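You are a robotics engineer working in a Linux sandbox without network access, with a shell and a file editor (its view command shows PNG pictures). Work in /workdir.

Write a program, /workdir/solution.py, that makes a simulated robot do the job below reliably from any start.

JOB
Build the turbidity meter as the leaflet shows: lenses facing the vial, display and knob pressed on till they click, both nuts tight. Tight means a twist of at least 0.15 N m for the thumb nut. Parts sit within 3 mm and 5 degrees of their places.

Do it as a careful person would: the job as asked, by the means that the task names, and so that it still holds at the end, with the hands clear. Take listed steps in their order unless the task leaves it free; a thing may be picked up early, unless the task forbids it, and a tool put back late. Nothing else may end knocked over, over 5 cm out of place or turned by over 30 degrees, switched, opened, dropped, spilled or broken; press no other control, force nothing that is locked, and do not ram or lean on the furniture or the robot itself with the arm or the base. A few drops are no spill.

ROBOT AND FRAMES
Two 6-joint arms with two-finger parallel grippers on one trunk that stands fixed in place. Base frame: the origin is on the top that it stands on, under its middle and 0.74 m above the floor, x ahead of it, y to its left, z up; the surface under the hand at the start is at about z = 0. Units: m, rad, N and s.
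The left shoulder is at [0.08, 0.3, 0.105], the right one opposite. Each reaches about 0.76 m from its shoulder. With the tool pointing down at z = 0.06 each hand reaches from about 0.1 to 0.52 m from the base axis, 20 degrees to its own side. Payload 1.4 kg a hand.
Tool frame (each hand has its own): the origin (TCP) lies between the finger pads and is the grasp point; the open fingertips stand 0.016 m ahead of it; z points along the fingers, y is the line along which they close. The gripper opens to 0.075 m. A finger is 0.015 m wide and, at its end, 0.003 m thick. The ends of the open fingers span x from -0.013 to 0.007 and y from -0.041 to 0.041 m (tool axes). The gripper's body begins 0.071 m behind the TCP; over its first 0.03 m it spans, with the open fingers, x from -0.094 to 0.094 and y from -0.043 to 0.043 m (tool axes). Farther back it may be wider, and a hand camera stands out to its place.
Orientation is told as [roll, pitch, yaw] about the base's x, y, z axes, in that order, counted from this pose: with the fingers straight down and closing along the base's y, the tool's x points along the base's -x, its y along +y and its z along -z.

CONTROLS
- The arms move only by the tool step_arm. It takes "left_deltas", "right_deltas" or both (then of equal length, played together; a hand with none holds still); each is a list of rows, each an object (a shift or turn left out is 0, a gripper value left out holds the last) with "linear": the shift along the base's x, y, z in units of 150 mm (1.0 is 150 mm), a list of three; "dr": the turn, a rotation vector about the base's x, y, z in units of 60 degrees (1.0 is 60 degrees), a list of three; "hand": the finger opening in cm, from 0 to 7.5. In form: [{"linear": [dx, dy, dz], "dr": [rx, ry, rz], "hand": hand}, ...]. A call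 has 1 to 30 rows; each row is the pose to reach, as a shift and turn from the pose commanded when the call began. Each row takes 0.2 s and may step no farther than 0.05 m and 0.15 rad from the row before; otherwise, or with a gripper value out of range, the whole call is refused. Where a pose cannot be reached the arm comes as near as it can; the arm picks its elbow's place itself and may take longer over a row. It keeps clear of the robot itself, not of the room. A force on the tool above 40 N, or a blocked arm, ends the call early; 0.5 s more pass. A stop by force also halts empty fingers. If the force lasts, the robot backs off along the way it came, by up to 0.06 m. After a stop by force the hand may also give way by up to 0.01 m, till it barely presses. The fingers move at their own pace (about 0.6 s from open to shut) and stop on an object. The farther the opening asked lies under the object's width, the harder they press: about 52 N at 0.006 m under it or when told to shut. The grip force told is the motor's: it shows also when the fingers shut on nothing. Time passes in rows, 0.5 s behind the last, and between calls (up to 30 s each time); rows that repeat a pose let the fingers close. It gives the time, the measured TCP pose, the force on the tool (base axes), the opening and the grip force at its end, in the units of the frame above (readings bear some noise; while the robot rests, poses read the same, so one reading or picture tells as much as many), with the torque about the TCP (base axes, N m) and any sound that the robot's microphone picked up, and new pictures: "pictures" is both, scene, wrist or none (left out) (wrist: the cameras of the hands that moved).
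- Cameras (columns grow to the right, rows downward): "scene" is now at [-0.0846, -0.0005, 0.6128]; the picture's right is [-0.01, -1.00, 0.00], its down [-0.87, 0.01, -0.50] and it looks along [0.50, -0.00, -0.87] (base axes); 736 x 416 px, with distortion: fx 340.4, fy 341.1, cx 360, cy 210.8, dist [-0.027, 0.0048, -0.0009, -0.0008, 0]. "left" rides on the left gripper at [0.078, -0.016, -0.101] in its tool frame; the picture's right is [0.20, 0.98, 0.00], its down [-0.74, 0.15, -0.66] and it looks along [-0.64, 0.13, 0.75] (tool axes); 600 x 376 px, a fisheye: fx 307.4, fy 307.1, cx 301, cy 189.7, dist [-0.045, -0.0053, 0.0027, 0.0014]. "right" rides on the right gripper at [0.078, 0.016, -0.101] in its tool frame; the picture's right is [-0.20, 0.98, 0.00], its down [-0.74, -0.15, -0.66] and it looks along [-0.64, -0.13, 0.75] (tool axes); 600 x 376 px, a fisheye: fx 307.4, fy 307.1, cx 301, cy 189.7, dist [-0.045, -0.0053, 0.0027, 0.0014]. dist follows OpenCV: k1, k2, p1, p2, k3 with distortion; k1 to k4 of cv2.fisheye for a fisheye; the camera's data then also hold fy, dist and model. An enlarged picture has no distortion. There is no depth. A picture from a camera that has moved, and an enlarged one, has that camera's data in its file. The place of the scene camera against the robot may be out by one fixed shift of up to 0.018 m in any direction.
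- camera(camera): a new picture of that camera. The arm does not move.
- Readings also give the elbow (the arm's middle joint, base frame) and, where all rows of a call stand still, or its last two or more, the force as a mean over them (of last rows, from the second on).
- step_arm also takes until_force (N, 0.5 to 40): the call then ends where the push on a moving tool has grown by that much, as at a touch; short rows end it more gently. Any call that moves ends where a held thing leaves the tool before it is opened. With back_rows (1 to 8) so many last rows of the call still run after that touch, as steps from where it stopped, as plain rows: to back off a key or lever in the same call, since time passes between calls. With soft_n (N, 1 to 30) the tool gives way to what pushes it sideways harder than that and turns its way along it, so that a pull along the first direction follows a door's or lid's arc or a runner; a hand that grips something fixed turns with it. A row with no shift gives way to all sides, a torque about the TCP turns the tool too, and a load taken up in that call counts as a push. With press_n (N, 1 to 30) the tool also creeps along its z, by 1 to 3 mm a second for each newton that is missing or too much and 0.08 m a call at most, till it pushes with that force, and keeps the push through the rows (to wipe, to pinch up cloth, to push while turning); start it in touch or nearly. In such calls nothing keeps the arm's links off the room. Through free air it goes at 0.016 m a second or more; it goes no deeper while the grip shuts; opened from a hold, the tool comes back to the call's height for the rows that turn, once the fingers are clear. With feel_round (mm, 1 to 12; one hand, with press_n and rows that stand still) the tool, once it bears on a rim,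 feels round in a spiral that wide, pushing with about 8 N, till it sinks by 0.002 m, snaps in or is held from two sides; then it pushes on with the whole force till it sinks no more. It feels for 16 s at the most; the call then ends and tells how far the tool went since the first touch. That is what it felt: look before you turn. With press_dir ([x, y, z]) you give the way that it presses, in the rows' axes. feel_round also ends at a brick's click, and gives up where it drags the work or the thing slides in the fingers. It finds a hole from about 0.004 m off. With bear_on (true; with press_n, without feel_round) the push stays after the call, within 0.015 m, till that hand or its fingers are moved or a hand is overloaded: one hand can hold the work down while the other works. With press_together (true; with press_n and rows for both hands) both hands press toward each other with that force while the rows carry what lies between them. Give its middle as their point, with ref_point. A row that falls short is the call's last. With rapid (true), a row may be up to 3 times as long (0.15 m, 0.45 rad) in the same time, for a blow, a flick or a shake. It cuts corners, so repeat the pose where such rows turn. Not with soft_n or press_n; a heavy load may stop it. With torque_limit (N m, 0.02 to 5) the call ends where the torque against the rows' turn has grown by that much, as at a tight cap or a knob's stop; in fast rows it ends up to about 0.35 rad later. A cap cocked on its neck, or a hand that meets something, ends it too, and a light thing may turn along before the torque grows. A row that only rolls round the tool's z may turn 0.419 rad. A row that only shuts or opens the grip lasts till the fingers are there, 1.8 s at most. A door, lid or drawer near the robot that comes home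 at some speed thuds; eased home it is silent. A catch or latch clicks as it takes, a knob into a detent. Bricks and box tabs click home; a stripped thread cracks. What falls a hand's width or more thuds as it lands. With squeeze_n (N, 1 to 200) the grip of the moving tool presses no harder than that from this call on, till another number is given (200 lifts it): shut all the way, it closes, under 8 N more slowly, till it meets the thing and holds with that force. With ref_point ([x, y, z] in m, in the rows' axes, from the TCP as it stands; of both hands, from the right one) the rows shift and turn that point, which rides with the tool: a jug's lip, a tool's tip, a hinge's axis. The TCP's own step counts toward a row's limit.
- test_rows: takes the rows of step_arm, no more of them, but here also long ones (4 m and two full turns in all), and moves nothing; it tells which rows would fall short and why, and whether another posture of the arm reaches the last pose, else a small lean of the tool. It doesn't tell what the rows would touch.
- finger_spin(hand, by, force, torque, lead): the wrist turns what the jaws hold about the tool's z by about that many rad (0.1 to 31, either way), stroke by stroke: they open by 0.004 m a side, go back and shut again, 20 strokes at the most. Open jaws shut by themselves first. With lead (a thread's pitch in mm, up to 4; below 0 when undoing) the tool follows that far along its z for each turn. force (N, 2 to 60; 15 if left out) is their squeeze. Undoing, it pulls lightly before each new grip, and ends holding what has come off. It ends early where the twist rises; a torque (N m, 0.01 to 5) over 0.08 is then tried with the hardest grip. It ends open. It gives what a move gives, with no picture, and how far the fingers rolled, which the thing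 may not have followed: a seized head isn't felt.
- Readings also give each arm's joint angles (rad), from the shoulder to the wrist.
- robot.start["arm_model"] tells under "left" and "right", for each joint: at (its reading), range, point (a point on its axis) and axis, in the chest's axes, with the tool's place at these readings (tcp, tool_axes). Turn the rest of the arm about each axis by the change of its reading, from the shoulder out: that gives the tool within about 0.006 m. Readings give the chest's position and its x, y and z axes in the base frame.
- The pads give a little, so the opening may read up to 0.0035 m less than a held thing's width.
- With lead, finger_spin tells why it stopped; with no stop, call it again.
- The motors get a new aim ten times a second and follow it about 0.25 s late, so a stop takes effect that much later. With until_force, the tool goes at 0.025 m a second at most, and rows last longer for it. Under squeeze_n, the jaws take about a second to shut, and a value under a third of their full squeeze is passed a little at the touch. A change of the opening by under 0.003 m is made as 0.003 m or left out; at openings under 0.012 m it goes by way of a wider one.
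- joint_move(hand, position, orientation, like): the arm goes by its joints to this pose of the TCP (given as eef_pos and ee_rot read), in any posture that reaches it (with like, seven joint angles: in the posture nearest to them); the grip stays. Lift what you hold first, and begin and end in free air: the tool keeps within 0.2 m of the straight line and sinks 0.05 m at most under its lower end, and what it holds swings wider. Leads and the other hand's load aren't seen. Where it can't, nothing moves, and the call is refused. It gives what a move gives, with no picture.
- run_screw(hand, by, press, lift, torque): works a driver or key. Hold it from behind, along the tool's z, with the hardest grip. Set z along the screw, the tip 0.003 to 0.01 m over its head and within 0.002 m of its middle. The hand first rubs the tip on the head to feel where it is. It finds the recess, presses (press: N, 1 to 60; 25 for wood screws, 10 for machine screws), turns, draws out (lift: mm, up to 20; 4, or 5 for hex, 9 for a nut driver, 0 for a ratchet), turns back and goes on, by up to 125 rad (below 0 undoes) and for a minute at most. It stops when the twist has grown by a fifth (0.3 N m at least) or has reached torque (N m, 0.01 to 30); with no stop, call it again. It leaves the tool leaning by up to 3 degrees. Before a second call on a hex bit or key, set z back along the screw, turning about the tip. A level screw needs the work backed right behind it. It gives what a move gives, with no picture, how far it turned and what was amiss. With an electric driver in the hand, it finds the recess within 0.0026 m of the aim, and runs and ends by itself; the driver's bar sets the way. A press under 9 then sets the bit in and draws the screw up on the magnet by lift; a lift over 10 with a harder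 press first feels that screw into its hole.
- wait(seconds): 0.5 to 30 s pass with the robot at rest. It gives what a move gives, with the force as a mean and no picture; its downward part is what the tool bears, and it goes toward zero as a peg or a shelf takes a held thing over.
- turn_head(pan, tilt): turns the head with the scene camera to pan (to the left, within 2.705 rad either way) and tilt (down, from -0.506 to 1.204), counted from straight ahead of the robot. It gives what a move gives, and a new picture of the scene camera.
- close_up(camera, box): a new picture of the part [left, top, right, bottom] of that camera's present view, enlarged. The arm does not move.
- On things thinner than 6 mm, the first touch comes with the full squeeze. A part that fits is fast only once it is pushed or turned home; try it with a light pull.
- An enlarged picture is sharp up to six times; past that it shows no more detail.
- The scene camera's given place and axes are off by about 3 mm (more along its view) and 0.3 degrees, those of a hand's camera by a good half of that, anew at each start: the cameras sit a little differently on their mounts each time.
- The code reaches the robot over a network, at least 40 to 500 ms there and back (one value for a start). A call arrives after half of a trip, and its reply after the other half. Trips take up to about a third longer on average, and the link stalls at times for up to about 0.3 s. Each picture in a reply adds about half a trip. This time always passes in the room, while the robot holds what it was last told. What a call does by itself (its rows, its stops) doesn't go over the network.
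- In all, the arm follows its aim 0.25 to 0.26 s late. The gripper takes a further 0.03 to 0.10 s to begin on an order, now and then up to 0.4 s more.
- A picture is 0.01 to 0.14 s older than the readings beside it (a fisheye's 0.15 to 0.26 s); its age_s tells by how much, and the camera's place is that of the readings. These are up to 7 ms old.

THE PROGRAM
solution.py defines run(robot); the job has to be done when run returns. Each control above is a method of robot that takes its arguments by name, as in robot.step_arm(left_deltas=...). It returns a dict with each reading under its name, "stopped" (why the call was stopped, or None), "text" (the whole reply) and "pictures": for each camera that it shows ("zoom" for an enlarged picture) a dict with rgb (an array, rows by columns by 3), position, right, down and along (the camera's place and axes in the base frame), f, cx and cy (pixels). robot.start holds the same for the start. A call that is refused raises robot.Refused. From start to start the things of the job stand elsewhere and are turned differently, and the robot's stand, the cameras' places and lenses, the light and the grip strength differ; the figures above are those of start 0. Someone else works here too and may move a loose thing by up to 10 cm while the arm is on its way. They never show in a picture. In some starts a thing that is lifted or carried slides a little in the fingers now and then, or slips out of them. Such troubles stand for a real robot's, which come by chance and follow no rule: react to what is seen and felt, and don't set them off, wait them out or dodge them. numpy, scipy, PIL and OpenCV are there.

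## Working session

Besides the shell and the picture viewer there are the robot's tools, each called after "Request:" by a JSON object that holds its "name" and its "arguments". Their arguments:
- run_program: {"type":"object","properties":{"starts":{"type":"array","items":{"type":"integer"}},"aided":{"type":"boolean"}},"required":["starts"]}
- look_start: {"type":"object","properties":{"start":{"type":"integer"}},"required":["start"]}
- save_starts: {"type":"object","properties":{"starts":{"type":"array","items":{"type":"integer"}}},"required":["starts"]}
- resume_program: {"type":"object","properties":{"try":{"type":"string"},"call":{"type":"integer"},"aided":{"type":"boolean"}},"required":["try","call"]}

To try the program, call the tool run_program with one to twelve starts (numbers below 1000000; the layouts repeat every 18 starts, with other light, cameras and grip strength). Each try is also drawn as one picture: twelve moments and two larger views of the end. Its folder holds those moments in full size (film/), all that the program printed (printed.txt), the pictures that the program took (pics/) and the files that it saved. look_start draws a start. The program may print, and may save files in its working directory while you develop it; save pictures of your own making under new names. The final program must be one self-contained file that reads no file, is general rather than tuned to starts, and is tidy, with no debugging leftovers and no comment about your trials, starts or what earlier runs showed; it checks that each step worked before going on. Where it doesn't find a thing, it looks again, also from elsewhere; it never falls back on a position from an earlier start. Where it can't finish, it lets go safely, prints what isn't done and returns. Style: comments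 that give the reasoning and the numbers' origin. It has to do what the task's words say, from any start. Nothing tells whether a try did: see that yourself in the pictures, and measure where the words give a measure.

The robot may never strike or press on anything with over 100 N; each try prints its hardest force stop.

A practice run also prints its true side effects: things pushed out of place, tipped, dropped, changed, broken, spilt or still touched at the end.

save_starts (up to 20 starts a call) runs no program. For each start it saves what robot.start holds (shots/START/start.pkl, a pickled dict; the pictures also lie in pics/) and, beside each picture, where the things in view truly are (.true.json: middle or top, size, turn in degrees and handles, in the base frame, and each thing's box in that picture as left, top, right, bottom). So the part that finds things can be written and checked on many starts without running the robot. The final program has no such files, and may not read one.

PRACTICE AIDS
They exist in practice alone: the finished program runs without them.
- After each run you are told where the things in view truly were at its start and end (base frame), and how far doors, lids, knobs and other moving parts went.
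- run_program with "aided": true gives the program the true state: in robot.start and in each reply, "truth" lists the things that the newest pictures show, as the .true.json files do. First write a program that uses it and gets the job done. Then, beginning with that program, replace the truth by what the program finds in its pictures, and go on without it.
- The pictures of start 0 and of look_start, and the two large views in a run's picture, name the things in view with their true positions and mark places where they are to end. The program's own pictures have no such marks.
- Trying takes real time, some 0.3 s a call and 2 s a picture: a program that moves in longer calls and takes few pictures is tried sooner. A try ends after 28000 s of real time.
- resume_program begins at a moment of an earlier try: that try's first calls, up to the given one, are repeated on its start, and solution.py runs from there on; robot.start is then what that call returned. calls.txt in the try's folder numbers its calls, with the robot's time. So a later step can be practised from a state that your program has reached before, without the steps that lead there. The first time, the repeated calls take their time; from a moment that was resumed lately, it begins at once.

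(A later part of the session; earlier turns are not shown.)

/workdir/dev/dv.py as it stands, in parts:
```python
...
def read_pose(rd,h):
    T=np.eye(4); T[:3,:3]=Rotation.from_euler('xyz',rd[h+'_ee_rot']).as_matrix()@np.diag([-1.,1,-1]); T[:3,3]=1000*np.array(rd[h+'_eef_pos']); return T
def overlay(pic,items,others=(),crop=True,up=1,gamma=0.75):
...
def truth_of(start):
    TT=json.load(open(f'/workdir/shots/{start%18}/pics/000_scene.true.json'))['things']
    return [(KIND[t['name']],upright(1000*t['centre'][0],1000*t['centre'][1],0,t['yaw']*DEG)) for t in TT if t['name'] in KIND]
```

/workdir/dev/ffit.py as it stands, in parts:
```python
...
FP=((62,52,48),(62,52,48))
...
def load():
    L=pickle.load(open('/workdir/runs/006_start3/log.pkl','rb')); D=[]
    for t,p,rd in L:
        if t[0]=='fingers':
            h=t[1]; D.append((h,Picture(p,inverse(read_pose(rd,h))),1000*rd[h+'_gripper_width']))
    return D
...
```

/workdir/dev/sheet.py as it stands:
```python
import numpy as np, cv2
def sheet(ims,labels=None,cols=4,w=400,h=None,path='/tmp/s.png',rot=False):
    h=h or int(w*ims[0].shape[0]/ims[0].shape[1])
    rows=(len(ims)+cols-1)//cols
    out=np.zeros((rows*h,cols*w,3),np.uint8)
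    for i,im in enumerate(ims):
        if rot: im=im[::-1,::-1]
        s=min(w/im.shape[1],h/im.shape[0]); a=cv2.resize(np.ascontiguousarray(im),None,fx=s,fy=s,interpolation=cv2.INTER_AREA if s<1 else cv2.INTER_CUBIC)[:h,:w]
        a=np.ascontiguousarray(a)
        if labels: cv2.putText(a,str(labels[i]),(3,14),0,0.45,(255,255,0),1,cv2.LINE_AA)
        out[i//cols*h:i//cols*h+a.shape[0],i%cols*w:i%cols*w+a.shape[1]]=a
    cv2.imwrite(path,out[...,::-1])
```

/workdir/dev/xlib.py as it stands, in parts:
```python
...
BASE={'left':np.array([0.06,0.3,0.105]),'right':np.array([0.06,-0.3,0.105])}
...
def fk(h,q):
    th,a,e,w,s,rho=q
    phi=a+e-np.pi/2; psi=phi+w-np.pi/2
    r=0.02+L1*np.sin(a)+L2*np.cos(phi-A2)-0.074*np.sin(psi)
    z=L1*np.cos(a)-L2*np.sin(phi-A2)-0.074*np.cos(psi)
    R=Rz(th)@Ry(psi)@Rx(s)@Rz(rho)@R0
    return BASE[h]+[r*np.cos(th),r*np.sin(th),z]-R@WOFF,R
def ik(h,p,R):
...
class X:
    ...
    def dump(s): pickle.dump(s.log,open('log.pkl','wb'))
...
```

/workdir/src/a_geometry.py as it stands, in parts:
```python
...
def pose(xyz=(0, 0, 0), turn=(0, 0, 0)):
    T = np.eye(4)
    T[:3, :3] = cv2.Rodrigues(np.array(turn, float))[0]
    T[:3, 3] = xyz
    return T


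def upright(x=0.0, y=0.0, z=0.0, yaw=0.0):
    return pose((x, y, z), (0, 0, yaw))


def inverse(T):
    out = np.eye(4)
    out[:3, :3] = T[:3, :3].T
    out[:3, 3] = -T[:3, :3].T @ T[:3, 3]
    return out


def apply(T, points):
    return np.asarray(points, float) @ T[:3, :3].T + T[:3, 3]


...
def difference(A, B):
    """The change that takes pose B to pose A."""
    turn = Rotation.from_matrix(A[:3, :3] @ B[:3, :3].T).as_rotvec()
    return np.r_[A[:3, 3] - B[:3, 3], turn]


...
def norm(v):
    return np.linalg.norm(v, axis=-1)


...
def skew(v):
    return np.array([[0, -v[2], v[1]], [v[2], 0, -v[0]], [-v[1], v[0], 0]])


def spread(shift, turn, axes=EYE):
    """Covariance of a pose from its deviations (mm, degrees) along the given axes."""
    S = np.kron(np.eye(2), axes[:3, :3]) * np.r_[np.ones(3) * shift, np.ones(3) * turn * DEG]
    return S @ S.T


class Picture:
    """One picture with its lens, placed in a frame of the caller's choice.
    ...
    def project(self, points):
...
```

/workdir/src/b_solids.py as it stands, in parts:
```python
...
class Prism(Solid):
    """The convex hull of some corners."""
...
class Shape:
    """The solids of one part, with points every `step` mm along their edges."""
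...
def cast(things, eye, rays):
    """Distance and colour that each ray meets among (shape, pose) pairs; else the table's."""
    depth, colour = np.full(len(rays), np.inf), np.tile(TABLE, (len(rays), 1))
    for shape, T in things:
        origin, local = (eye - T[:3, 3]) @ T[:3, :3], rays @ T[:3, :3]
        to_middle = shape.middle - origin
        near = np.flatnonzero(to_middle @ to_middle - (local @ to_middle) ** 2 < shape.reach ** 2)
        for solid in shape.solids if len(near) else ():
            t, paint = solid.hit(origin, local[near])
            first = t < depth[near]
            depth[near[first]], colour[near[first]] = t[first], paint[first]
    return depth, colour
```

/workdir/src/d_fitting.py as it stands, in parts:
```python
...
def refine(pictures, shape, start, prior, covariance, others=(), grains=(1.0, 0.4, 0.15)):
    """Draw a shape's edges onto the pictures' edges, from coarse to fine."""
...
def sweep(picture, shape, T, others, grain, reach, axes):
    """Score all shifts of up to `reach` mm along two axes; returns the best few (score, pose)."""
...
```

View /tmp/s.png

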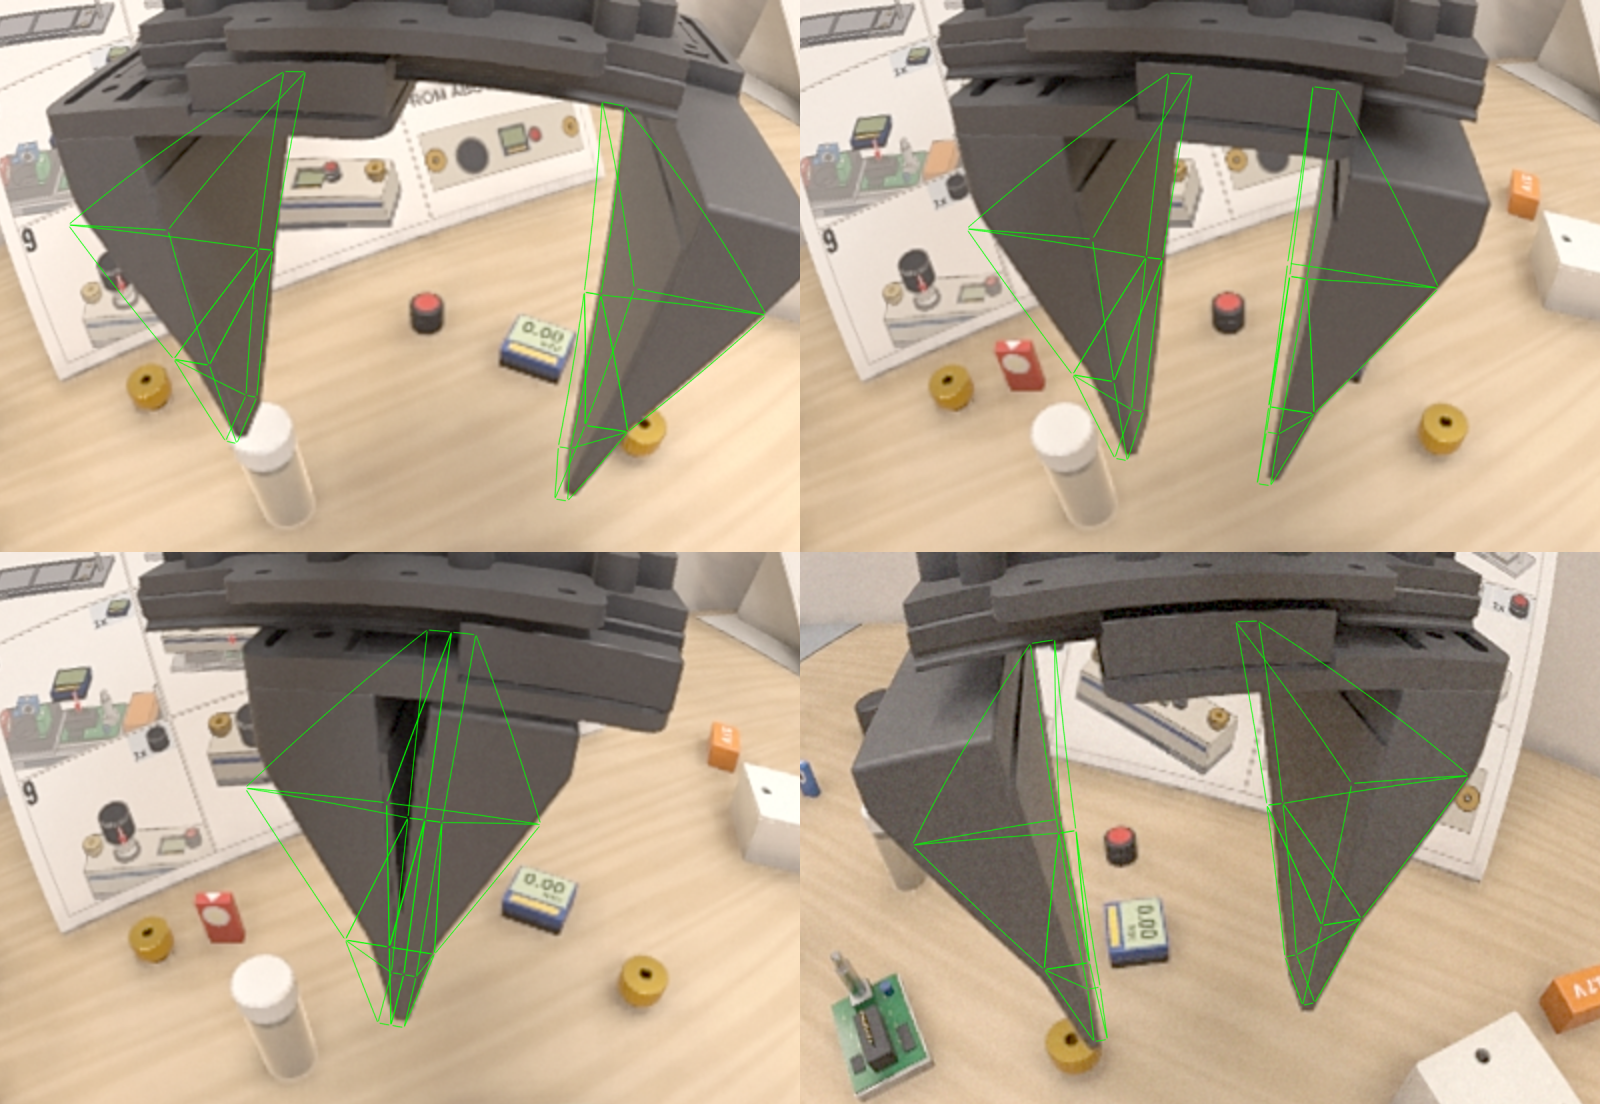

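```bash
cd /workdir/dev; cat > ffit2.py <<'EOF'
from dv import *
from ffit import load,draw,FP
from scipy.optimize import least_squares
D=load()
ZS=[16,13,2,-6,-16,-30,-46]
def secs(p,s):
    n=len(ZS); t=p[:n]; xb=p[n:2*n]; xf=p[2*n]; xt=p[2*n+1]; g=p[2*n+2]; tb=p[2*n+3]
    return [np.array([(xf if i else xt,s*(g*max(0,-6-z)/40),z),(xb[i],s*(g*max(0,-6-z)/40),z),(xf if i else xt,s*t[i],z),(xb[i],s*min(t[i],tb+g*max(0,-6-z)/40),z)]) for i,z in enumerate(ZS)]
def mask(pic,w,p,off):
    m=np.zeros((376*4,600*4),np.uint8)
    for s in (1,-1):
        S=secs(p,s)
        for A,B in zip(S[:-1],S[1:]):
            for a,b in ((0,.5),(.5,1)):
                P=np.vstack([A+a*(B-A),A+b*(B-A)])+[0,s*(w/2+p[-1]),0]+off
                u=(pic.project(P)+.5)*4-.5
                cv2.fillConvexPoly(m,cv2.convexHull((u*64).astype(np.int32)),255,cv2.LINE_8,6)
    return cv2.GaussianBlur(cv2.resize(m,(600,376),interpolation=cv2.INTER_AREA).astype(np.float32)/255,(0,0),1.0)
M=[]
for h,pic,w in D:
    g=pic.rgb.astype(np.float32).mean(2); hi=cv2.dilate(g,np.ones((7,7))); lo=cv2.erode(g,np.ones((7,7)))
    thr=0.45*np.median(g[:100]); m=np.where(hi-lo>thr*0.8,(hi-g)/np.maximum(hi-lo,1),g<thr*1.1).astype(np.float32)
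    valid=np.zeros_like(g); u=pic.project(np.array([[7.5,y,-40] for y in np.linspace(-80,80,30)]))
    cv2.fillPoly(valid,[np.vstack([u,[[600,0],[0,0]]]).astype(np.int32)],1)
    M.append((cv2.GaussianBlur(m,(0,0),0.7),valid))
p0=np.r_[[2,3,4.5,6,9.5,16,23],[-6,-9,-18,-25,-35,-48,-62],7.5,7,1.5,3,0]
def res(x):
    p=x[:-3]; out=[]
    for (h,pic,w),(m,v),sel in zip(D,M,SEL):
        off=x[-3:] if h=='left' else np.array([0,x[-3-0]*0,0])
        out.append((mask(pic,w,p[:-3],p[-3:] if h=='right' else x[-3:])-m)[sel])
    return np.r_[np.concatenate(out),(x[:len(p0)]-p0)*0.15,x[-6:]*1.0]
SEL=[]
for (h,pic,w),(m,v) in zip(D,M):
    k=mask(pic,w,p0,np.zeros(3))>0.5; band=cv2.dilate(k.astype(np.uint8),np.ones((21,21)))>cv2.erode(k.astype(np.uint8),np.ones((21,21)))
    SEL.append(band&(v>0))
x=np.r_[p0,np.zeros(6)]
for it in range(8):
    r=res(x); J=np.stack([(res(x+0.3*e)-res(x-0.3*e))/0.6 for e in np.eye(len(x))],1)
    w=1/np.sqrt(1+(r/0.5)**2); x=x-np.linalg.lstsq(J*w[:,None],r*w,rcond=None)[0]; print((r**2).sum())
n=len(ZS); print('t',x[:n],'xb',x[n:2*n],'rest',x[2*n:])
ims=[]
for (h,pic,w) in D[0:14:3]:
    k=mask(pic,w,x[:-6],x[-6:-3] if h=='right' else x[-3:]); up=3
    im=cv2.resize((255*(pic.rgb/255.)**.6).astype(np.uint8),None,fx=up,fy=up,interpolation=cv2.INTER_CUBIC)
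    c,_=cv2.findContours((cv2.resize(k,None,fx=up,fy=up)>.5).astype(np.uint8),cv2.RETR_LIST,cv2.CHAIN_APPROX_NONE); cv2.drawContours(im,c,-1,(0,255,0),1)
    ims.append(im[100*up:,100*up:500*up])
sheet(ims[:4],cols=2,w=700,rot=True)
EOF
time python3 ffit2.py
```

```text
16209.016610168714
12484.702192869598
9446.360170839334
7793.449448279544
6248.494783764602
5382.887787621452
5023.219326064765
4929.122031563403
t [ 2.    2.29  4.26  5.55  7.9  13.93 20.52] xb [ -3.7   -6.76 -16.75 -22.19 -30.27 -48.   -62.  ] rest [ 6.93  4.12  2.03  3.    0.3   4.03  1.29  0.08 -0.22 -1.96  1.27]
real	0m18.835s
user	0m19.695s
sys	0m0.224s
```

View /tmp/s.png

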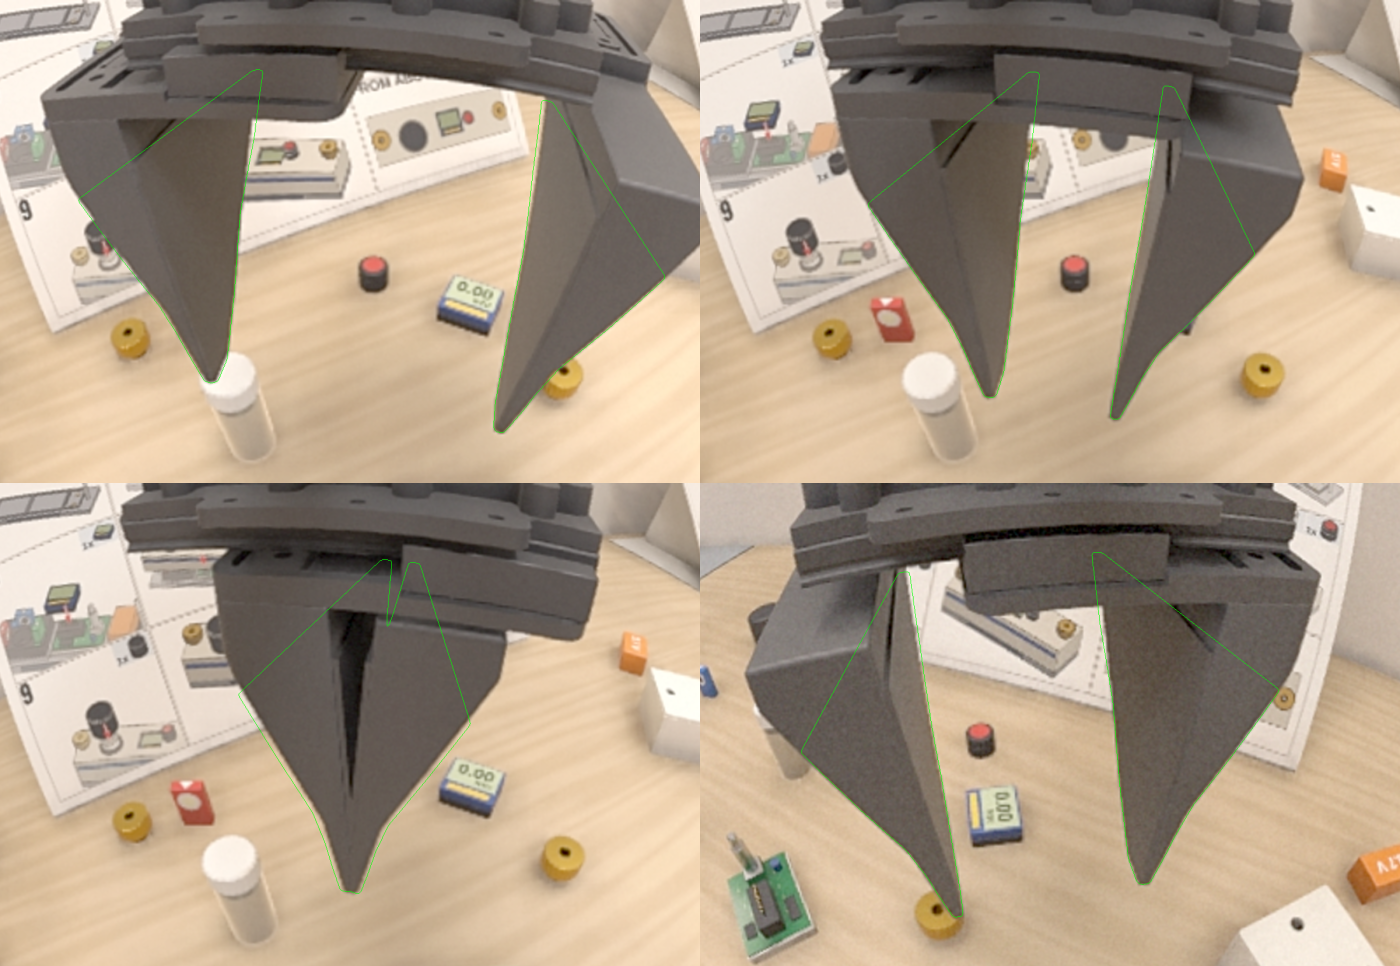

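```bash
cd /workdir; cat >> src/c_parts.py <<'EOF'


def finger_shape(side):
    """A finger whose pad lies in the plane y = 0 of the tool; rows are z, front, back, pad, two widths."""
    sections = [[(x, side * y, z) for x, y in ((front, pad), (back, pad), (front, thick), (back, thin))]
                for z, front, back, pad, thick, thin in (
                    (16, 4.1, -3.7, 0.3, 2.2, 2.2), (13, 6.9, -6.8, 0.3, 2.6, 2.6),
                    (2, 6.9, -16.7, 0.3, 4.5, 3.3), (-16, 6.9, -30.3, 0.8, 8.0, 3.8),
                    (-56, 6.9, -71, 2.8, 25.2, 5.8))]
    paint = ((62, 52, 48),) * 2
    return Shape([Prism(sum(sections[:4], []), paint), Prism(sum(sections[3:], []), paint)], 1.5)


FINGERS = {side: finger_shape(side) for side in (1, -1)}
EOF
cat >> src/b_solids.py <<'EOF'


class Group:
    """Several (shape, pose) pairs that move as one; it serves wherever a Shape does."""

    def __init__(self, members):
        self.members = members
        self.corners = np.vstack([apply(T, shape.corners) for shape, T in members])
        self.middle = (self.corners.min(0) + self.corners.max(0)) / 2
        self.reach = norm(self.corners - self.middle).max() + 1

    def edges_from(self, eye):
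        parts = []
        for shape, T in self.members:
            sharp, shown, along, facing = shape.edges_from(apply(inverse(T), eye))
            parts.append((apply(T, sharp), apply(T, shown), along @ T[:3, :3].T, facing))
        return [np.concatenate(column) for column in zip(*parts)]


def unpacked(things):
    for shape, T in things:
        if isinstance(shape, Group):
            yield from unpacked((member, T @ place) for member, place in shape.members)
        else:
            yield shape, T
EOF
sed -i 's/^    for shape, T in things:\n        origin/XX/' src/b_solids.py
python3 - <<'EOF'
import re
s=open('/workdir/src/b_solids.py').read()
s=s.replace("""    for shape, T in things:
        origin, local""","""    for shape, T in unpacked(things):
        origin, local""")
open('/workdir/src/b_solids.py','w').write(s)
EOF
cat > /tmp/t2.py <<'EOF'
import sys; sys.path.insert(0,'/workdir/dev')
from dv import *
out=[];ims=[]
def hand(w): return Group([(FINGERS[s],upright(0,s*w/2)) for s in (1,-1)])
for st in range(18):
    S=pickle.load(open(f'/workdir/shots/{st}/start.pkl','rb'))
    for h in ('left','right'):
        P=Picture(S['pictures'][h],inverse(read_pose(S,h))); G=hand(1000*S[h+'_gripper_width'])
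        t=time.time(); r=refine([P],G,EYE,EYE,spread(3,0.1),grains=(1.6,1.6,0.8,0.4,0.4))
        out.append(np.r_[r.T[:3,3],P.eye*[1,-1 if h=='left' else 1,1],r.quality,np.sqrt(np.diag(r.covariance))[:3],time.time()-t])
        if st<2: ims.append(overlay(P,[(G,r.T)],up=2))
out=np.array(out); print(out[:12]); print(out.mean(0)); print(out.std(0)); print(out[::2].mean(0),out[1::2].mean(0)); print(np.cov(out[:,:3].T))
c=out[:,3:6]-out[:,:3]*np.array([[1,-1,1],[1,1,1]]*18); print(c.mean(0),c.std(0))
sheet(ims,cols=2,w=600,rot=True)
L=pickle.load(open('/workdir/runs/006_start3/log.pkl','rb'))
for t,p,rd in L:
    if t[0]=='fingers':
        h=t[1]; P=Picture(p,inverse(read_pose(rd,h))); r=refine([P],hand(1000*rd[h+'_gripper_width']),EYE,EYE,spread(3,0.1),grains=(1.6,1.6,0.8,0.4,0.4)); print(t,r.T[:3,3],round(r.quality,2))
EOF
python3 /tmp/t2.py
```

```text
[[  -2.12   -0.66    0.86   77.27   16.41 -101.82    0.56    0.12    0.08    0.2     0.03]
 [  -0.03   -0.59    1.72   77.6    16.25 -100.75    0.58    0.12    0.08    0.18    0.03]
 [   2.63    1.91   -1.21   78.5    15.35 -102.24    0.59    0.12    0.08    0.2     0.02]
 [  -0.97    1.05   -0.37   78.1    16.15 -100.51    0.58    0.12    0.08    0.19    0.02]
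 [   0.94    1.18    1.44   78.44   15.44 -101.86    0.55    0.12    0.08    0.2     0.02]
 [  -0.84    0.23    3.14   77.91   16.2  -100.72    0.57    0.12    0.08    0.2     0.02]
 [  -0.51   -1.29    1.     78.36   15.81 -102.      0.57    0.12    0.08    0.22    0.02]
 [   3.95    0.99    0.17   78.18   16.2  -100.76    0.58    0.11    0.08    0.18    0.02]
 [  -0.35   -1.2    -1.16   76.68   16.01 -102.14    0.56    0.11    0.08    0.19    0.02]
 [  -2.81   -2.02    5.29   77.41   16.25 -100.8     0.6     0.12    0.08    0.19    0.02]
 [  -1.34    0.33    1.92   76.96   16.81 -102.41    0.56    0.12    0.08    0.21    0.02]
 [   1.29   -0.82    0.49   77.46   16.3  -100.78    0.59    0.11    0.08    0.19    0.02]]
[  -0.54   -0.34    0.42   77.44   16.17 -101.41    0.57    0.12    0.08    0.2     0.03]
[1.65 1.14 1.65 0.52 0.46 0.64 0.02 0.   0.   0.01 0.01]
[  -0.73   -0.28    0.3    77.37   16.17 -102.02    0.56    0.12    0.08    0.2     0.03] [  -0.35   -0.4     0.54   77.51   16.17 -100.8     0.57    0.12    0.08    0.19    0.03]
[[ 2.82  0.72 -1.  ]
 [ 0.72  1.33 -0.11]
 [-1.   -0.11  2.78]]
[  77.98   16.23 -101.83] [1.43 1.07 1.66]
('fingers', 'left', 'full', 7.5) [-0.26 -2.07  0.63] 0.55
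('fingers', 'left', 'full', 6) [-0.07 -1.99  0.67] 0.56
('fingers', 'left', 'full', 4.5) [ 0.17 -1.99  0.29] 0.57
('fingers', 'left', 'full', 3) [ 0.19 -1.94  0.65] 0.56
('fingers', 'left', 'full', 2) [ 1.11 -2.23 -0.84] 0.53
('fingers', 'left', 'full', 0.8) [ 2.92 -2.66 -3.39] 0.47
('fingers', 'left', 'full', 0) [ 0.58 -2.35 -2.55] 0.29
('fingers', 'right', 'full', 7.5) [3.96 0.9  0.4 ] 0.56
('fingers', 'right', 'full', 6) [ 4.18  1.32 -0.17] 0.57
('fingers', 'right', 'full', 4.5) [ 4.18  1.36 -0.06] 0.6
('fingers', 'right', 'full', 3) [ 5.27  1.61 -2.44] 0.51
('fingers', 'right', 'full', 2) [ 5.54  1.68 -2.71] 0.5
('fingers', 'right', 'full', 0.8) [ 6.55  1.97 -3.77] 0.48
('fingers', 'right', 'full', 0) [ 4.2   1.53 -2.48] 0.32
```

View /tmp/s.png

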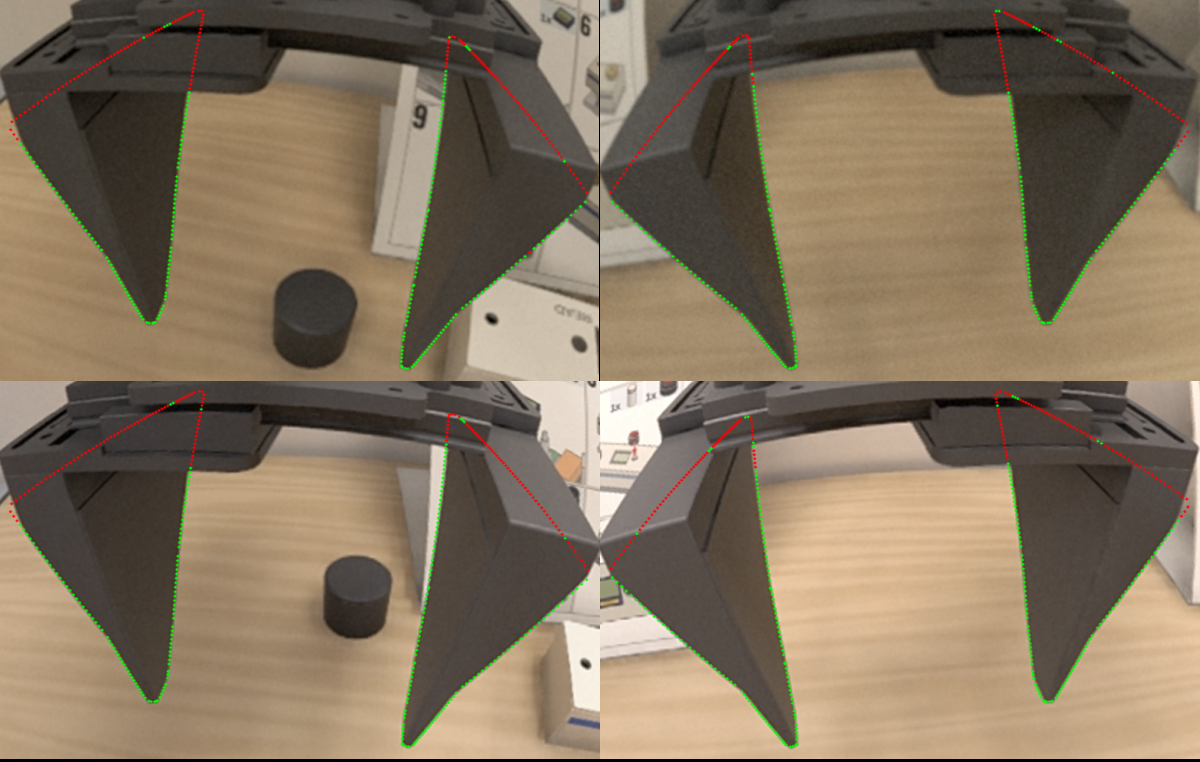

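```bash
cd /workdir; cat > dev/calfit.py <<'EOF'
from dv import *
def hand(w): return Group([(FINGERS[s],upright(0,s*w/2)) for s in (1,-1)])
res={}
for st in (2,5,8,13):
    L=pickle.load(open(f'/workdir/runs/007_start{st}/log.pkl','rb')); W=truth_of(st)
    S=pickle.load(open(f'/workdir/shots/{st}/start.pkl','rb'))
    world=Group([(SHAPES[k],T) for k,T in W if k!='vial'])
    for h in ('left','right'):
        P=Picture(S['pictures'][h],inverse(read_pose(S,h))); G=hand(75)
        off=refine([P],G,EYE,EYE,spread(3,0.1),grains=(1.6,1.6,0.8,0.4,0.4)).T[:3,3]
        rows=[]; prev=None
        for tag,pic,rd in L:
            if tag[0] not in('cal','small') or tag[1]!=h: continue
            Tr=read_pose(rd,h)
            P=Picture(pic,upright(*-off)@inverse(Tr))
            # frame centred on the tool, world axes
            F=Tr.copy(); F[:3,3]=0; P.T=F@P.T
            grp=Group([(world,upright(*-Tr[:3,3]))]); oth=[(G,F)]
            best=None
            starts=[prev] if tag[0]=='small' and prev is not None else []
            if not starts:
                for a in ([0,0,0],[2,0,0],[-2,0,0],[0,2,0],[0,-2,0],[0,0,2],[0,0,-2],[0,0,4],[0,0,-4],[0,4,0],[0,-4,0],[4,0,0],[-4,0,0]):
                    starts+=sweep(P,grp,pose((0,0,0),np.array(a)*DEG),oth,1.6,35,np.eye(3)[:2])
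                starts=[T for s,T in sorted(starts,key=lambda s:-s[0])[:4]]
            fits=[refine([P],grp,T,EYE,spread(20,5),oth,grains=(3,3,1.5,1.5,0.8,.5,.5)) for T in starts]
            if not fits: continue
            r=max(fits,key=lambda f:f.quality); prev=r.T
            true=upright(*Tr[:3,3])@inverse(r.T)@F
            rows.append((tag,Tr,true,r.quality,r.count,r.covariance,rd[h+'_joint angles']))
        res[st,h]=rows
        print(st,h,np.array([r[3] for r in rows if r[0][0]=='cal']))
pickle.dump(res,open('/tmp/cal.pkl','wb'))
EOF
cd dev; time python3 calfit.py
```

```text
2 left [0.67 0.72 0.77 0.73 0.75 0.65 0.66 0.67 0.84 0.57 0.78 0.73 0.76 0.56 0.64 0.63 0.79 0.61 0.6  0.71 0.75 0.85 0.59 0.54 0.7  0.85]
2 right [0.63 0.71 0.73 0.76 0.52 0.75 0.8  0.76 0.58 0.69 0.71 0.76 0.76 0.8  0.81 0.72 0.74 0.52 0.75 0.52 0.75 0.84 0.83 0.81 0.78 0.68]
5 left [0.67 0.7  0.77 0.71 0.78 0.65 0.69 0.7  0.83 0.7  0.79 0.74 0.71 0.68 0.7  0.68 0.76 0.66 0.68 0.7  0.69 0.79 0.72 0.65 0.68 0.83]
5 right [0.52 0.62 0.69 0.73 0.67 0.77 0.75 0.66 0.55 0.77 0.73 0.77 0.72 0.63 0.78 0.74 0.72 0.49 0.71 0.41 0.77 0.86 0.7  0.69 0.79 0.67]
8 left [0.78 0.75 0.78 0.82 0.83 0.77 0.77 0.81 0.77 0.86 0.81 0.79 0.86 0.8  0.78 0.75 0.87 0.76 0.75 0.73 0.79 0.88 0.81 0.75 0.78 0.86]
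8 right [0.49 0.69 0.72 0.7  0.58 0.8  0.72 0.71 0.67 0.66 0.74 0.7  0.73 0.69 0.71 0.82 0.72 0.61 0.7  0.53 0.7  0.74 0.82 0.73 0.77 0.71]
13 left [0.74 0.79 0.9  0.82 0.78 0.76 0.79 0.79 0.84 0.89 0.8  0.84 0.84 0.75 0.72 0.72 0.87 0.74 0.68 0.73 0.77 0.91 0.77 0.65 0.73 0.88]
13 right [0.5  0.69 0.65 0.69 0.65 0.73 0.7  0.62 0.55 0.68 0.67 0.64 0.68 0.66 0.71 0.7  0.61 0.45 0.74 0.5  0.7  0.85 0.72 0.72 0.67 0.62]
real	2m16.135s
user	2m14.602s
sys	0m1.672s
```

```bash
cd /workdir; cat > dev/calan.py <<'EOF'
from dv import *
import xlib
res=pickle.load(open('/tmp/cal.pkl','rb'))
def FK(h,q):
    p,R=xlib.fk(h,q); T=np.eye(4); T[:3,:3]=R; T[:3,3]=1000*p; return T
def IK(h,T): return xlib.ik(h,T[:3,3]/1000,T[:3,:3])
if __name__=='__main__':
  for key in [(2,'left'),(8,'right')]:
    h=key[1]; print(key)
    for tag,Tr,true,q,n,C,ja in res[key]:
        if tag[0]!='cal': continue
        qr=IK(h,Tr); qt=IK(h,true); d=difference(true,Tr)
        print(np.round(qr,2),'d',d[:3].round(1),(d[3:]/DEG).round(1),'dq',None if qt is None else ((qt-qr)/DEG).round(1),round(q,2),np.sqrt(np.diag(C))[[0,2]].round(1))
EOF
cd dev; python3 calan.py
```

```text
(2, 'left')
[-0.96  0.47  1.34  1.33 -0.03 -1.83] d [ -0.5 -15.5   3.1] [-0.2 -4.2 -0.3] dq [-2.7  0.4 -0.6 -2.4  3.4  2.4] 0.67 [0.3 0.3]
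[-0.43  0.6   1.06  1.42  0.01  0.15] d [ 0.8 -7.6  0.3] [ 1.  -4.  -0.4] dq [-2.  -2.6  3.8 -4.3  2.8  1.3] 0.72 [0.5 0.4]
[ 0.14 -0.19  1.98  1.36 -0.01  0.59] d [-2.1  2.   1.2] [ 3.1 -3.4 -0.5] dq [-1.5 -3.8  2.  -1.9  2.6  0.9] 0.77 [0.6 1.1]
[-0.66  0.53  1.26  1.36 -0.01  0.81] d [ 0.7 -9.8 -2. ] [ 0.1 -4.3 -0.4] dq [-2.2 -1.7  2.4 -3.9  2.8  1.8] 0.73 [0.3 0.2]
[-0.72 -0.01  1.85  1.32 -0.07  1.51] d [  0.2 -10.4  -0.7] [ 0.1 -4.8 -0.2] dq [-3.6 -1.5  1.  -3.1  3.4  3.4] 0.75 [0.4 0.4]
[-0.93  0.57  1.12  1.46 -0.   -0.57] d [  0.3 -13.7  -1. ] [-0.7 -4.1 -0.2] dq [-2.2 -0.3  0.6 -3.2  2.9  2.1] 0.65 [0.4 0.3]
[-1.26  0.01  1.82  1.29 -0.02 -0.96] d [ -3.  -17.7   0.7] [-1.8 -3.7 -0.1] dq [-3.4  1.  -0.9 -2.8  3.1  3.1] 0.66 [0.6 0.7]
[-1.03  0.64  1.07  1.43 -0.01  0.27] d [ -2.6 -15.2  -4.8] [-1.  -4.4 -0.5] dq [-2.7 -0.3  1.1 -3.7  3.4  2.1] 0.67 [0.3 0.4]
[ 0.1  -0.06  1.97  1.23 -0.08  1.6 ] d [-0.1  0.3 -1.9] [ 3.4 -2.5 -0.1] dq [-2.  -2.6  2.2 -2.5  3.3  1.8] 0.84 [0.7 1.3]
[ 0.07  0.59  1.12  1.49 -0.08  0.91] d [-5.1  1.1  3.1] [ 2.7 -5.  -0.3] dq [-0.8 -6.7  8.5 -7.   2.4  0.5] 0.57 [1.1 2.1]
[-0.28 -0.01  1.9   1.21  0.04  0.84] d [ 1.6 -4.1  0.3] [ 1.5 -4.1 -0.2] dq [-2.5 -2.6  2.  -2.7  2.8  2.1] 0.78 [0.3 0.2]
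[-0.13  0.5   1.19  1.38  0.   -0.07] d [ 1.7 -2.8  1.8] [ 2.1 -3.2 -0.6] dq [-1.5 -2.6  3.3 -3.6  2.6  0.7] 0.73 [0.9 1. ]
[-0.08  0.4   1.44  1.35 -0.    0.13] d [ 0.8 -1.7  0.6] [ 2.4 -3.5 -0.6] dq [-1.6 -2.9  3.2 -3.5  2.7  1. ] 0.76 [0.4 0.8]
[-0.55  0.67  1.    1.47 -0.01 -0.93] d [ 2.  -8.4  2. ] [ 0.8 -4.1 -0.2] dq [-1.9 -2.   3.  -4.1  2.9  1.6] 0.56 [0.3 0.5]
[-1.19  0.62  1.09  1.41  0.    0.3 ] d [ -3.1 -15.9  -5. ] [-1.8 -4.  -0.3] dq [-2.4  0.2  0.3 -3.5  3.2  1.9] 0.64 [0.3 0.6]
[-0.56  0.63  1.08  1.49  0.02 -0.3 ] d [ 2.  -9.4 -0.7] [ 0.8 -4.1 -0.4] dq [-2.1 -1.5  2.2 -3.6  2.9  1.8] 0.63 [0.3 0.4]
[-0.05  0.02  1.86  1.15  0.02  0.19] d [ 0.4 -0.9  2.9] [ 2.3 -3.3 -0.3] dq [-1.7 -2.8  2.  -2.3  2.7  1.1] 0.79 [0.6 0.9]
[-0.73  0.49  1.19  1.47 -0.04 -1.86] d [  2.  -12.2   3.6] [ 0.2 -4.  -0.2] dq [-2.3 -0.5  0.5 -2.8  2.9  2. ] 0.61 [0.3 0.4]
[-0.18 -0.09  1.92  1.3  -0.01 -0.65] d [ 2.5 -2.7  3.9] [ 2.  -3.6 -0.5] dq [-2.4 -2.3  1.1 -1.9  2.7  1.8] 0.6 [0.5 0.6]
[-0.23  0.47  1.32  1.42  0.04 -0.53] d [ 1.8 -2.8  1.7] [ 1.7 -3.9 -0.3] dq [-1.5 -2.8  3.4 -3.9  2.5  1.2] 0.71 [0.4 0.7]
[-1.02  0.49  1.2   1.45 -0.01  1.14] d [ -2.3 -14.1  -2.6] [-1.2 -4.3 -0.4] dq [-2.6 -0.6  0.8 -3.5  3.1  2.1] 0.75 [0.3 0.4]
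[-0.01  0.41  1.34  1.39  0.08  1.37] d [-0.1 -1.3  1.7] [ 2.7 -3.7 -0.2] dq [-1.5 -3.6  4.3 -4.2  2.9  1.2] 0.85 [0.3 1.1]
[-1.14 -0.32  2.11  1.35 -0.01 -1.11] d [ -1.4 -16.9   2.6] [-1.6 -3.7 -0.2] dq [-4.8  0.7 -0.8 -2.7  2.9  4.5] 0.59 [0.8 1. ]
[-0.6   0.58  1.12  1.45  0.01 -1.11] d [  1.  -10.3   2.8] [ 0.7 -4.2 -0.2] dq [-2.3 -1.6  2.2 -3.5  3.   2. ] 0.54 [0.4 0.5]
[-0.11  0.25  1.57  1.3  -0.01 -0.65] d [ 1.3 -1.3  3.6] [ 2.2 -3.5 -0.3] dq [-1.5 -2.8  2.6 -3.1  2.6  1.1] 0.7 [0.5 0.9]
[ 0.03 -0.22  2.03  1.33  0.    1.46] d [-0.8 -0.9  1.4] [ 3.  -3.9 -0.3] dq [-2.6 -3.8  2.1 -2.2  3.   2.1] 0.85 [0.5 0.4]
(8, 'right')
[ 1.06 -0.2   2.09  1.3  -0.03  0.66] d [  4.1 -10.3  -1.6] [-3.1  0.2 -2.4] dq [-1.8  1.4 -0.   1.4 -1.3 -0.7] 0.49 [0.6 0.4]
[ 0.42 -0.03  1.95  1.15  0.01  0.29] d [-1.1 -3.7 -1.3] [-1.6  2.1 -2.1] dq [-0.5  2.  -1.3  1.9 -0.7 -1.5] 0.69 [0.4 0.3]
[ 0.53  0.48  1.19  1.43 -0.08 -1.21] d [ 1.8 -7.3 -2.3] [-1.1  1.9 -1.9] dq [-1.1  1.7 -1.9  2.5 -0.  -0.8] 0.72 [0.5 0.6]
[0.64 0.61 1.03 1.48 0.   0.37] d [ 1.8 -7.1 -1.2] [-2.5  1.8 -2.2] dq [-0.8  2.9 -3.9  3.9 -1.  -1.4] 0.7 [0.4 0.5]
[ 0.21  0.65  1.    1.48 -0.01 -0.27] d [-0.6 -1.2 -0.8] [-0.9  2.2 -2. ] dq [-0.2  2.7 -3.8  3.6 -0.4 -1.8] 0.58 [0.7 0.4]
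[ 0.04 -0.13  1.93  1.35  0.    0.  ] d [-1.   0.9 -0.2] [-0.5  2.6 -2.2] dq [ 0.   2.2 -1.4  1.8 -0.3 -2.2] 0.8 [0.7 0.5]
[ 0.49  0.43  1.39  1.26 -0.02 -0.39] d [ 1.5 -5.8 -2.6] [-1.6  2.1 -2.1] dq [-0.9  2.2 -2.4  2.8 -0.5 -1.3] 0.72 [0.3 0.2]
[0.87 0.29 1.55 1.23 0.02 0.32] d [ 2.9 -9.6 -2.5] [-3.   1.3 -2.1] dq [-1.1  1.9 -1.4  2.7 -1.  -1. ] 0.71 [0.3 0.3]
[0.46 0.44 1.28 1.42 0.02 1.48] d [-1.3 -5.3 -1.9] [-2.   2.2 -1.9] dq [-0.3  2.4 -2.8  3.2 -0.8 -1.6] 0.67 [0.4 0.7]
[-0.13  0.24  1.63  1.28  0.01 -1.18] d [-2.1  1.2 -1.6] [ 0.3  0.7 -1.5] dq [-0.  -0.1  0.5  0.2  0.2 -1.5] 0.66 [0.8 0.8]
[ 0.55  0.46  1.3   1.38  0.02 -1.38] d [ 3.3 -7.2 -3.8] [-1.9  1.9 -2. ] dq [-0.9  2.  -2.1  2.6 -0.6 -1.1] 0.74 [0.4 0.3]
[ 0.91  0.4   1.42  1.31 -0.04  1.64] d [  3.7 -12.2  -4. ] [-3.1  1.  -2.3] dq [-1.1  1.8 -1.4  2.7 -1.1 -1.2] 0.7 [0.3 0.3]
[ 0.83  0.46  1.3   1.38  0.01 -1.84] d [ 5.1 -9.9 -6.5] [-2.6  1.3 -1.9] dq [-1.1  1.6 -1.1  2.3 -0.8 -0.7] 0.73 [0.4 0.2]
[ 0.38  0.19  1.64  1.31 -0.07 -1.61] d [ 0.6 -6.8 -1.9] [-0.3  1.7 -1.7] dq [-1.3  1.  -0.7  1.5  0.3 -0.4] 0.69 [0.9 0.5]
[0.93 0.3  1.45 1.39 0.01 1.57] d [  3.9 -11.9  -3.6] [-3.2  0.9 -2.2] dq [-1.1  1.6 -1.1  2.5 -1.2 -1.1] 0.71 [0.4 0.4]
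[ 0.36  0.23  1.7   1.29  0.05 -0.62] d [ 2.6 -4.2 -2. ] [-1.2  2.2 -1.8] dq [-1.   2.3 -1.9  2.1 -0.3 -0.9] 0.82 [0.4 0.4]
[ 0.84  0.34  1.54  1.25  0.04 -1.79] d [  6.6 -10.8  -6. ] [-2.6  1.5 -2.1] dq [-1.6  1.6 -1.   2.3 -0.7 -0.5] 0.72 [0.3 0.2]
[ 0.82 -0.3   2.1   1.3   0.03  0.74] d [-0.2 -8.7 -2. ] [-2.6  1.  -2.2] dq [-1.1  1.2 -0.   1.4 -1.1 -1.1] 0.61 [0.6 0.5]
[ 0.64 -0.06  1.96  1.24  0.07 -1.61] d [ 4.5 -8.5 -4.3] [-2.1  2.  -1.9] dq [-1.8  1.9 -0.9  1.8 -0.5 -0.1] 0.7 [0.4 0.8]
[ 0.53 -0.11  1.96  1.3  -0.01  1.15] d [-1.6 -6.2 -0.6] [-1.9  1.6 -2.2] dq [-0.7  1.5 -0.9  1.7 -0.9 -1.6] 0.53 [0.6 0.6]
[ 0.01  0.09  1.73  1.31 -0.05 -1.17] d [ 1.5 -0.6  0.6] [ 0.6  3.  -2.1] dq [-0.6  2.8 -2.9  3.2  0.7 -1.4] 0.7 [0.9 1.1]
[ 1.46  0.55  1.2   1.39 -0.02  1.86] d [ 12.  -14.2  -8. ] [-3.7 -1.  -2.1] dq [-1.3  1.   0.5  2.2 -1.4 -0.8] 0.74 [0.4 0.3]
[0.44 0.45 1.33 1.22 0.01 0.11] d [-0.3 -3.9 -2.8] [-1.6  2.6 -2. ] dq [-0.4  2.7 -3.2  3.5 -0.6 -1.5] 0.82 [0.3 0.3]
[0.56 0.34 1.44 1.31 0.01 0.07] d [ 0.9 -6.  -2.2] [-2.   2.1 -2.2] dq [-0.9  2.2 -2.2  2.8 -0.6 -1.3] 0.73 [0.4 0.3]
[1.19 0.41 1.33 1.36 0.03 0.71] d [  6.5 -12.1  -4.3] [-3.5  0.2 -2.1] dq [-1.3  1.4 -0.5  2.4 -1.1 -0.8] 0.77 [0.4 0.3]
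[0.44 0.5  1.23 1.39 0.07 1.29] d [-1.1 -5.8 -1.7] [-2.1  2.3 -2.1] dq [-0.4  2.6 -3.3  3.5 -0.9 -1.7] 0.71 [0.3 0.6]
```

```bash
cd /workdir; cat > dev/calan2.py <<'EOF'
from calan import *
def jac(h,q):
    T=FK(h,q); return np.stack([difference(FK(h,q+1e-5*e),T)/1e-5 for e in np.eye(6)],1)
def feats(h,Tr,groups):
    q=IK(h,Tr); J=jac(h,q); cols=[]; sd=[]
    p=Tr[:3,3]; B=xlib.BASE[h]*1000
    if 'q' in groups: cols.append(J*DEG); sd+=[3]*6
    if 'shift' in groups: cols.append(np.eye(6)[:,:3]); sd+=[20]*3
    if 'rot' in groups: cols.append(np.vstack([-skew(p-B),np.eye(3)])*DEG); sd+=[1]*3
    if 'trot' in groups: cols.append(np.vstack([0*np.eye(3),Tr[:3,:3]])*DEG); sd+=[2]*3
    if 'wrot' in groups: cols.append(np.vstack([0*np.eye(3),np.eye(3)])*DEG); sd+=[2]*3
    if 'tshift' in groups: cols.append(np.vstack([Tr[:3,:3],0*np.eye(3)])); sd+=[2]*3
    if 'sag' in groups:
        cols.append(np.c_[J[:,1]*J[2,1],J[:,2]*J[2,2]]/300*DEG); sd+=[2]*2
    if 'gain' in groups: cols.append(J*(q-[0,.45,1.34,1.37,0,0])*DEG); sd+=[1]*6
    if 'sin' in groups: cols.append(np.c_[J*np.sin(q),J*np.cos(q)]*DEG); sd+=[1]*12
    return np.hstack(cols),np.array(sd,float)
def fit(key,groups,tags=('cal',)):
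    h=key[1]; H=0;b=0; R=[]
    for tag,Tr,true,q,n,C,ja in res[key]:
        if tag[0] not in tags or q<0.6: continue
        A,sd=feats(h,Tr,groups); W=np.linalg.inv(C*4+spread(.7,.1)); d=difference(true,Tr)
        H=H+A.T@W@A; b=b+A.T@W@d; R.append((A,d))
    x=np.linalg.solve(H+np.diag(1/sd**2),b); r=np.array([d-A@x for A,d in R]); r[:,3:]/=DEG
    return x,r
if __name__=='__main__':
  for groups in (['q'],['q','shift'],['q','shift','sag'],['q','shift','tshift'],['q','shift','rot'],['q','shift','trot'],['q','shift','wrot'],['q','shift','gain'],['q','shift','sag','gain','tshift','rot','trot']):
    print(groups,np.mean([np.sqrt((fit(k,groups)[1]**2).mean(0)) for k in res],0))
  for k in res: print(k,fit(k,['q','shift','sag'])[0].round(1))
EOF
cd dev; python3 calan2.py
```

```text
['q'] [2.61 4.24 2.52 0.38 0.46 0.19]
['q', 'shift'] [1.16 0.99 1.38 0.33 0.52 0.16]
['q', 'shift', 'sag'] [1.03 0.96 1.3  0.34 0.45 0.16]
['q', 'shift', 'tshift'] [1.06 0.76 1.39 0.33 0.52 0.16]
['q', 'shift', 'rot'] [0.87 0.96 0.77 0.26 0.32 0.16]
['q', 'shift', 'trot'] [1.08 0.94 1.36 0.31 0.46 0.16]
['q', 'shift', 'wrot'] [0.89 0.94 1.34 0.28 0.35 0.16]
['q', 'shift', 'gain'] [1.04 1.02 1.31 0.34 0.47 0.15]
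['q', 'shift', 'sag', 'gain', 'tshift', 'rot', 'trot'] [0.69 0.6  0.69 0.21 0.28 0.13]
(2, 'left') [ -0.4  -1.3   0.3  -3.3   2.6   0.  -11.8  -6.5   2.7  -1.1  -0.2]
(2, 'right') [ 0.7 -1.1  0.1  5.1 -2.1 -0.3 25.7  3.4 -2.2 -0.9 -1.1]
(5, 'left') [ 0.2  0.1 -0.9  4.1 -0.9 -2.3 17.6  0.3 -0.9 -0.3 -1.2]
(5, 'right') [ 0.6 -0.6 -0.3  3.5 -2.3  0.7 13.6  4.  -4.5 -0.3 -0.3]
(8, 'left') [ 0.2 -0.2 -0.3  0.7 -1.6  0.3  6.9  2.8  1.9 -0.4 -1.3]
(8, 'right') [ 0.1 -1.2 -0.2  3.  -0.6 -2.2 13.7  0.6 -5.  -0.7 -0.6]
(13, 'left') [-0.2  0.  -0.  -0.4  0.7  1.8  1.8 -0.4  4.5 -0.4 -1.2]
(13, 'right') [ 0.1 -1.  -0.5  3.2  0.1 -1.2 14.6 -0.9 -2.9 -0.6 -1.2]
```

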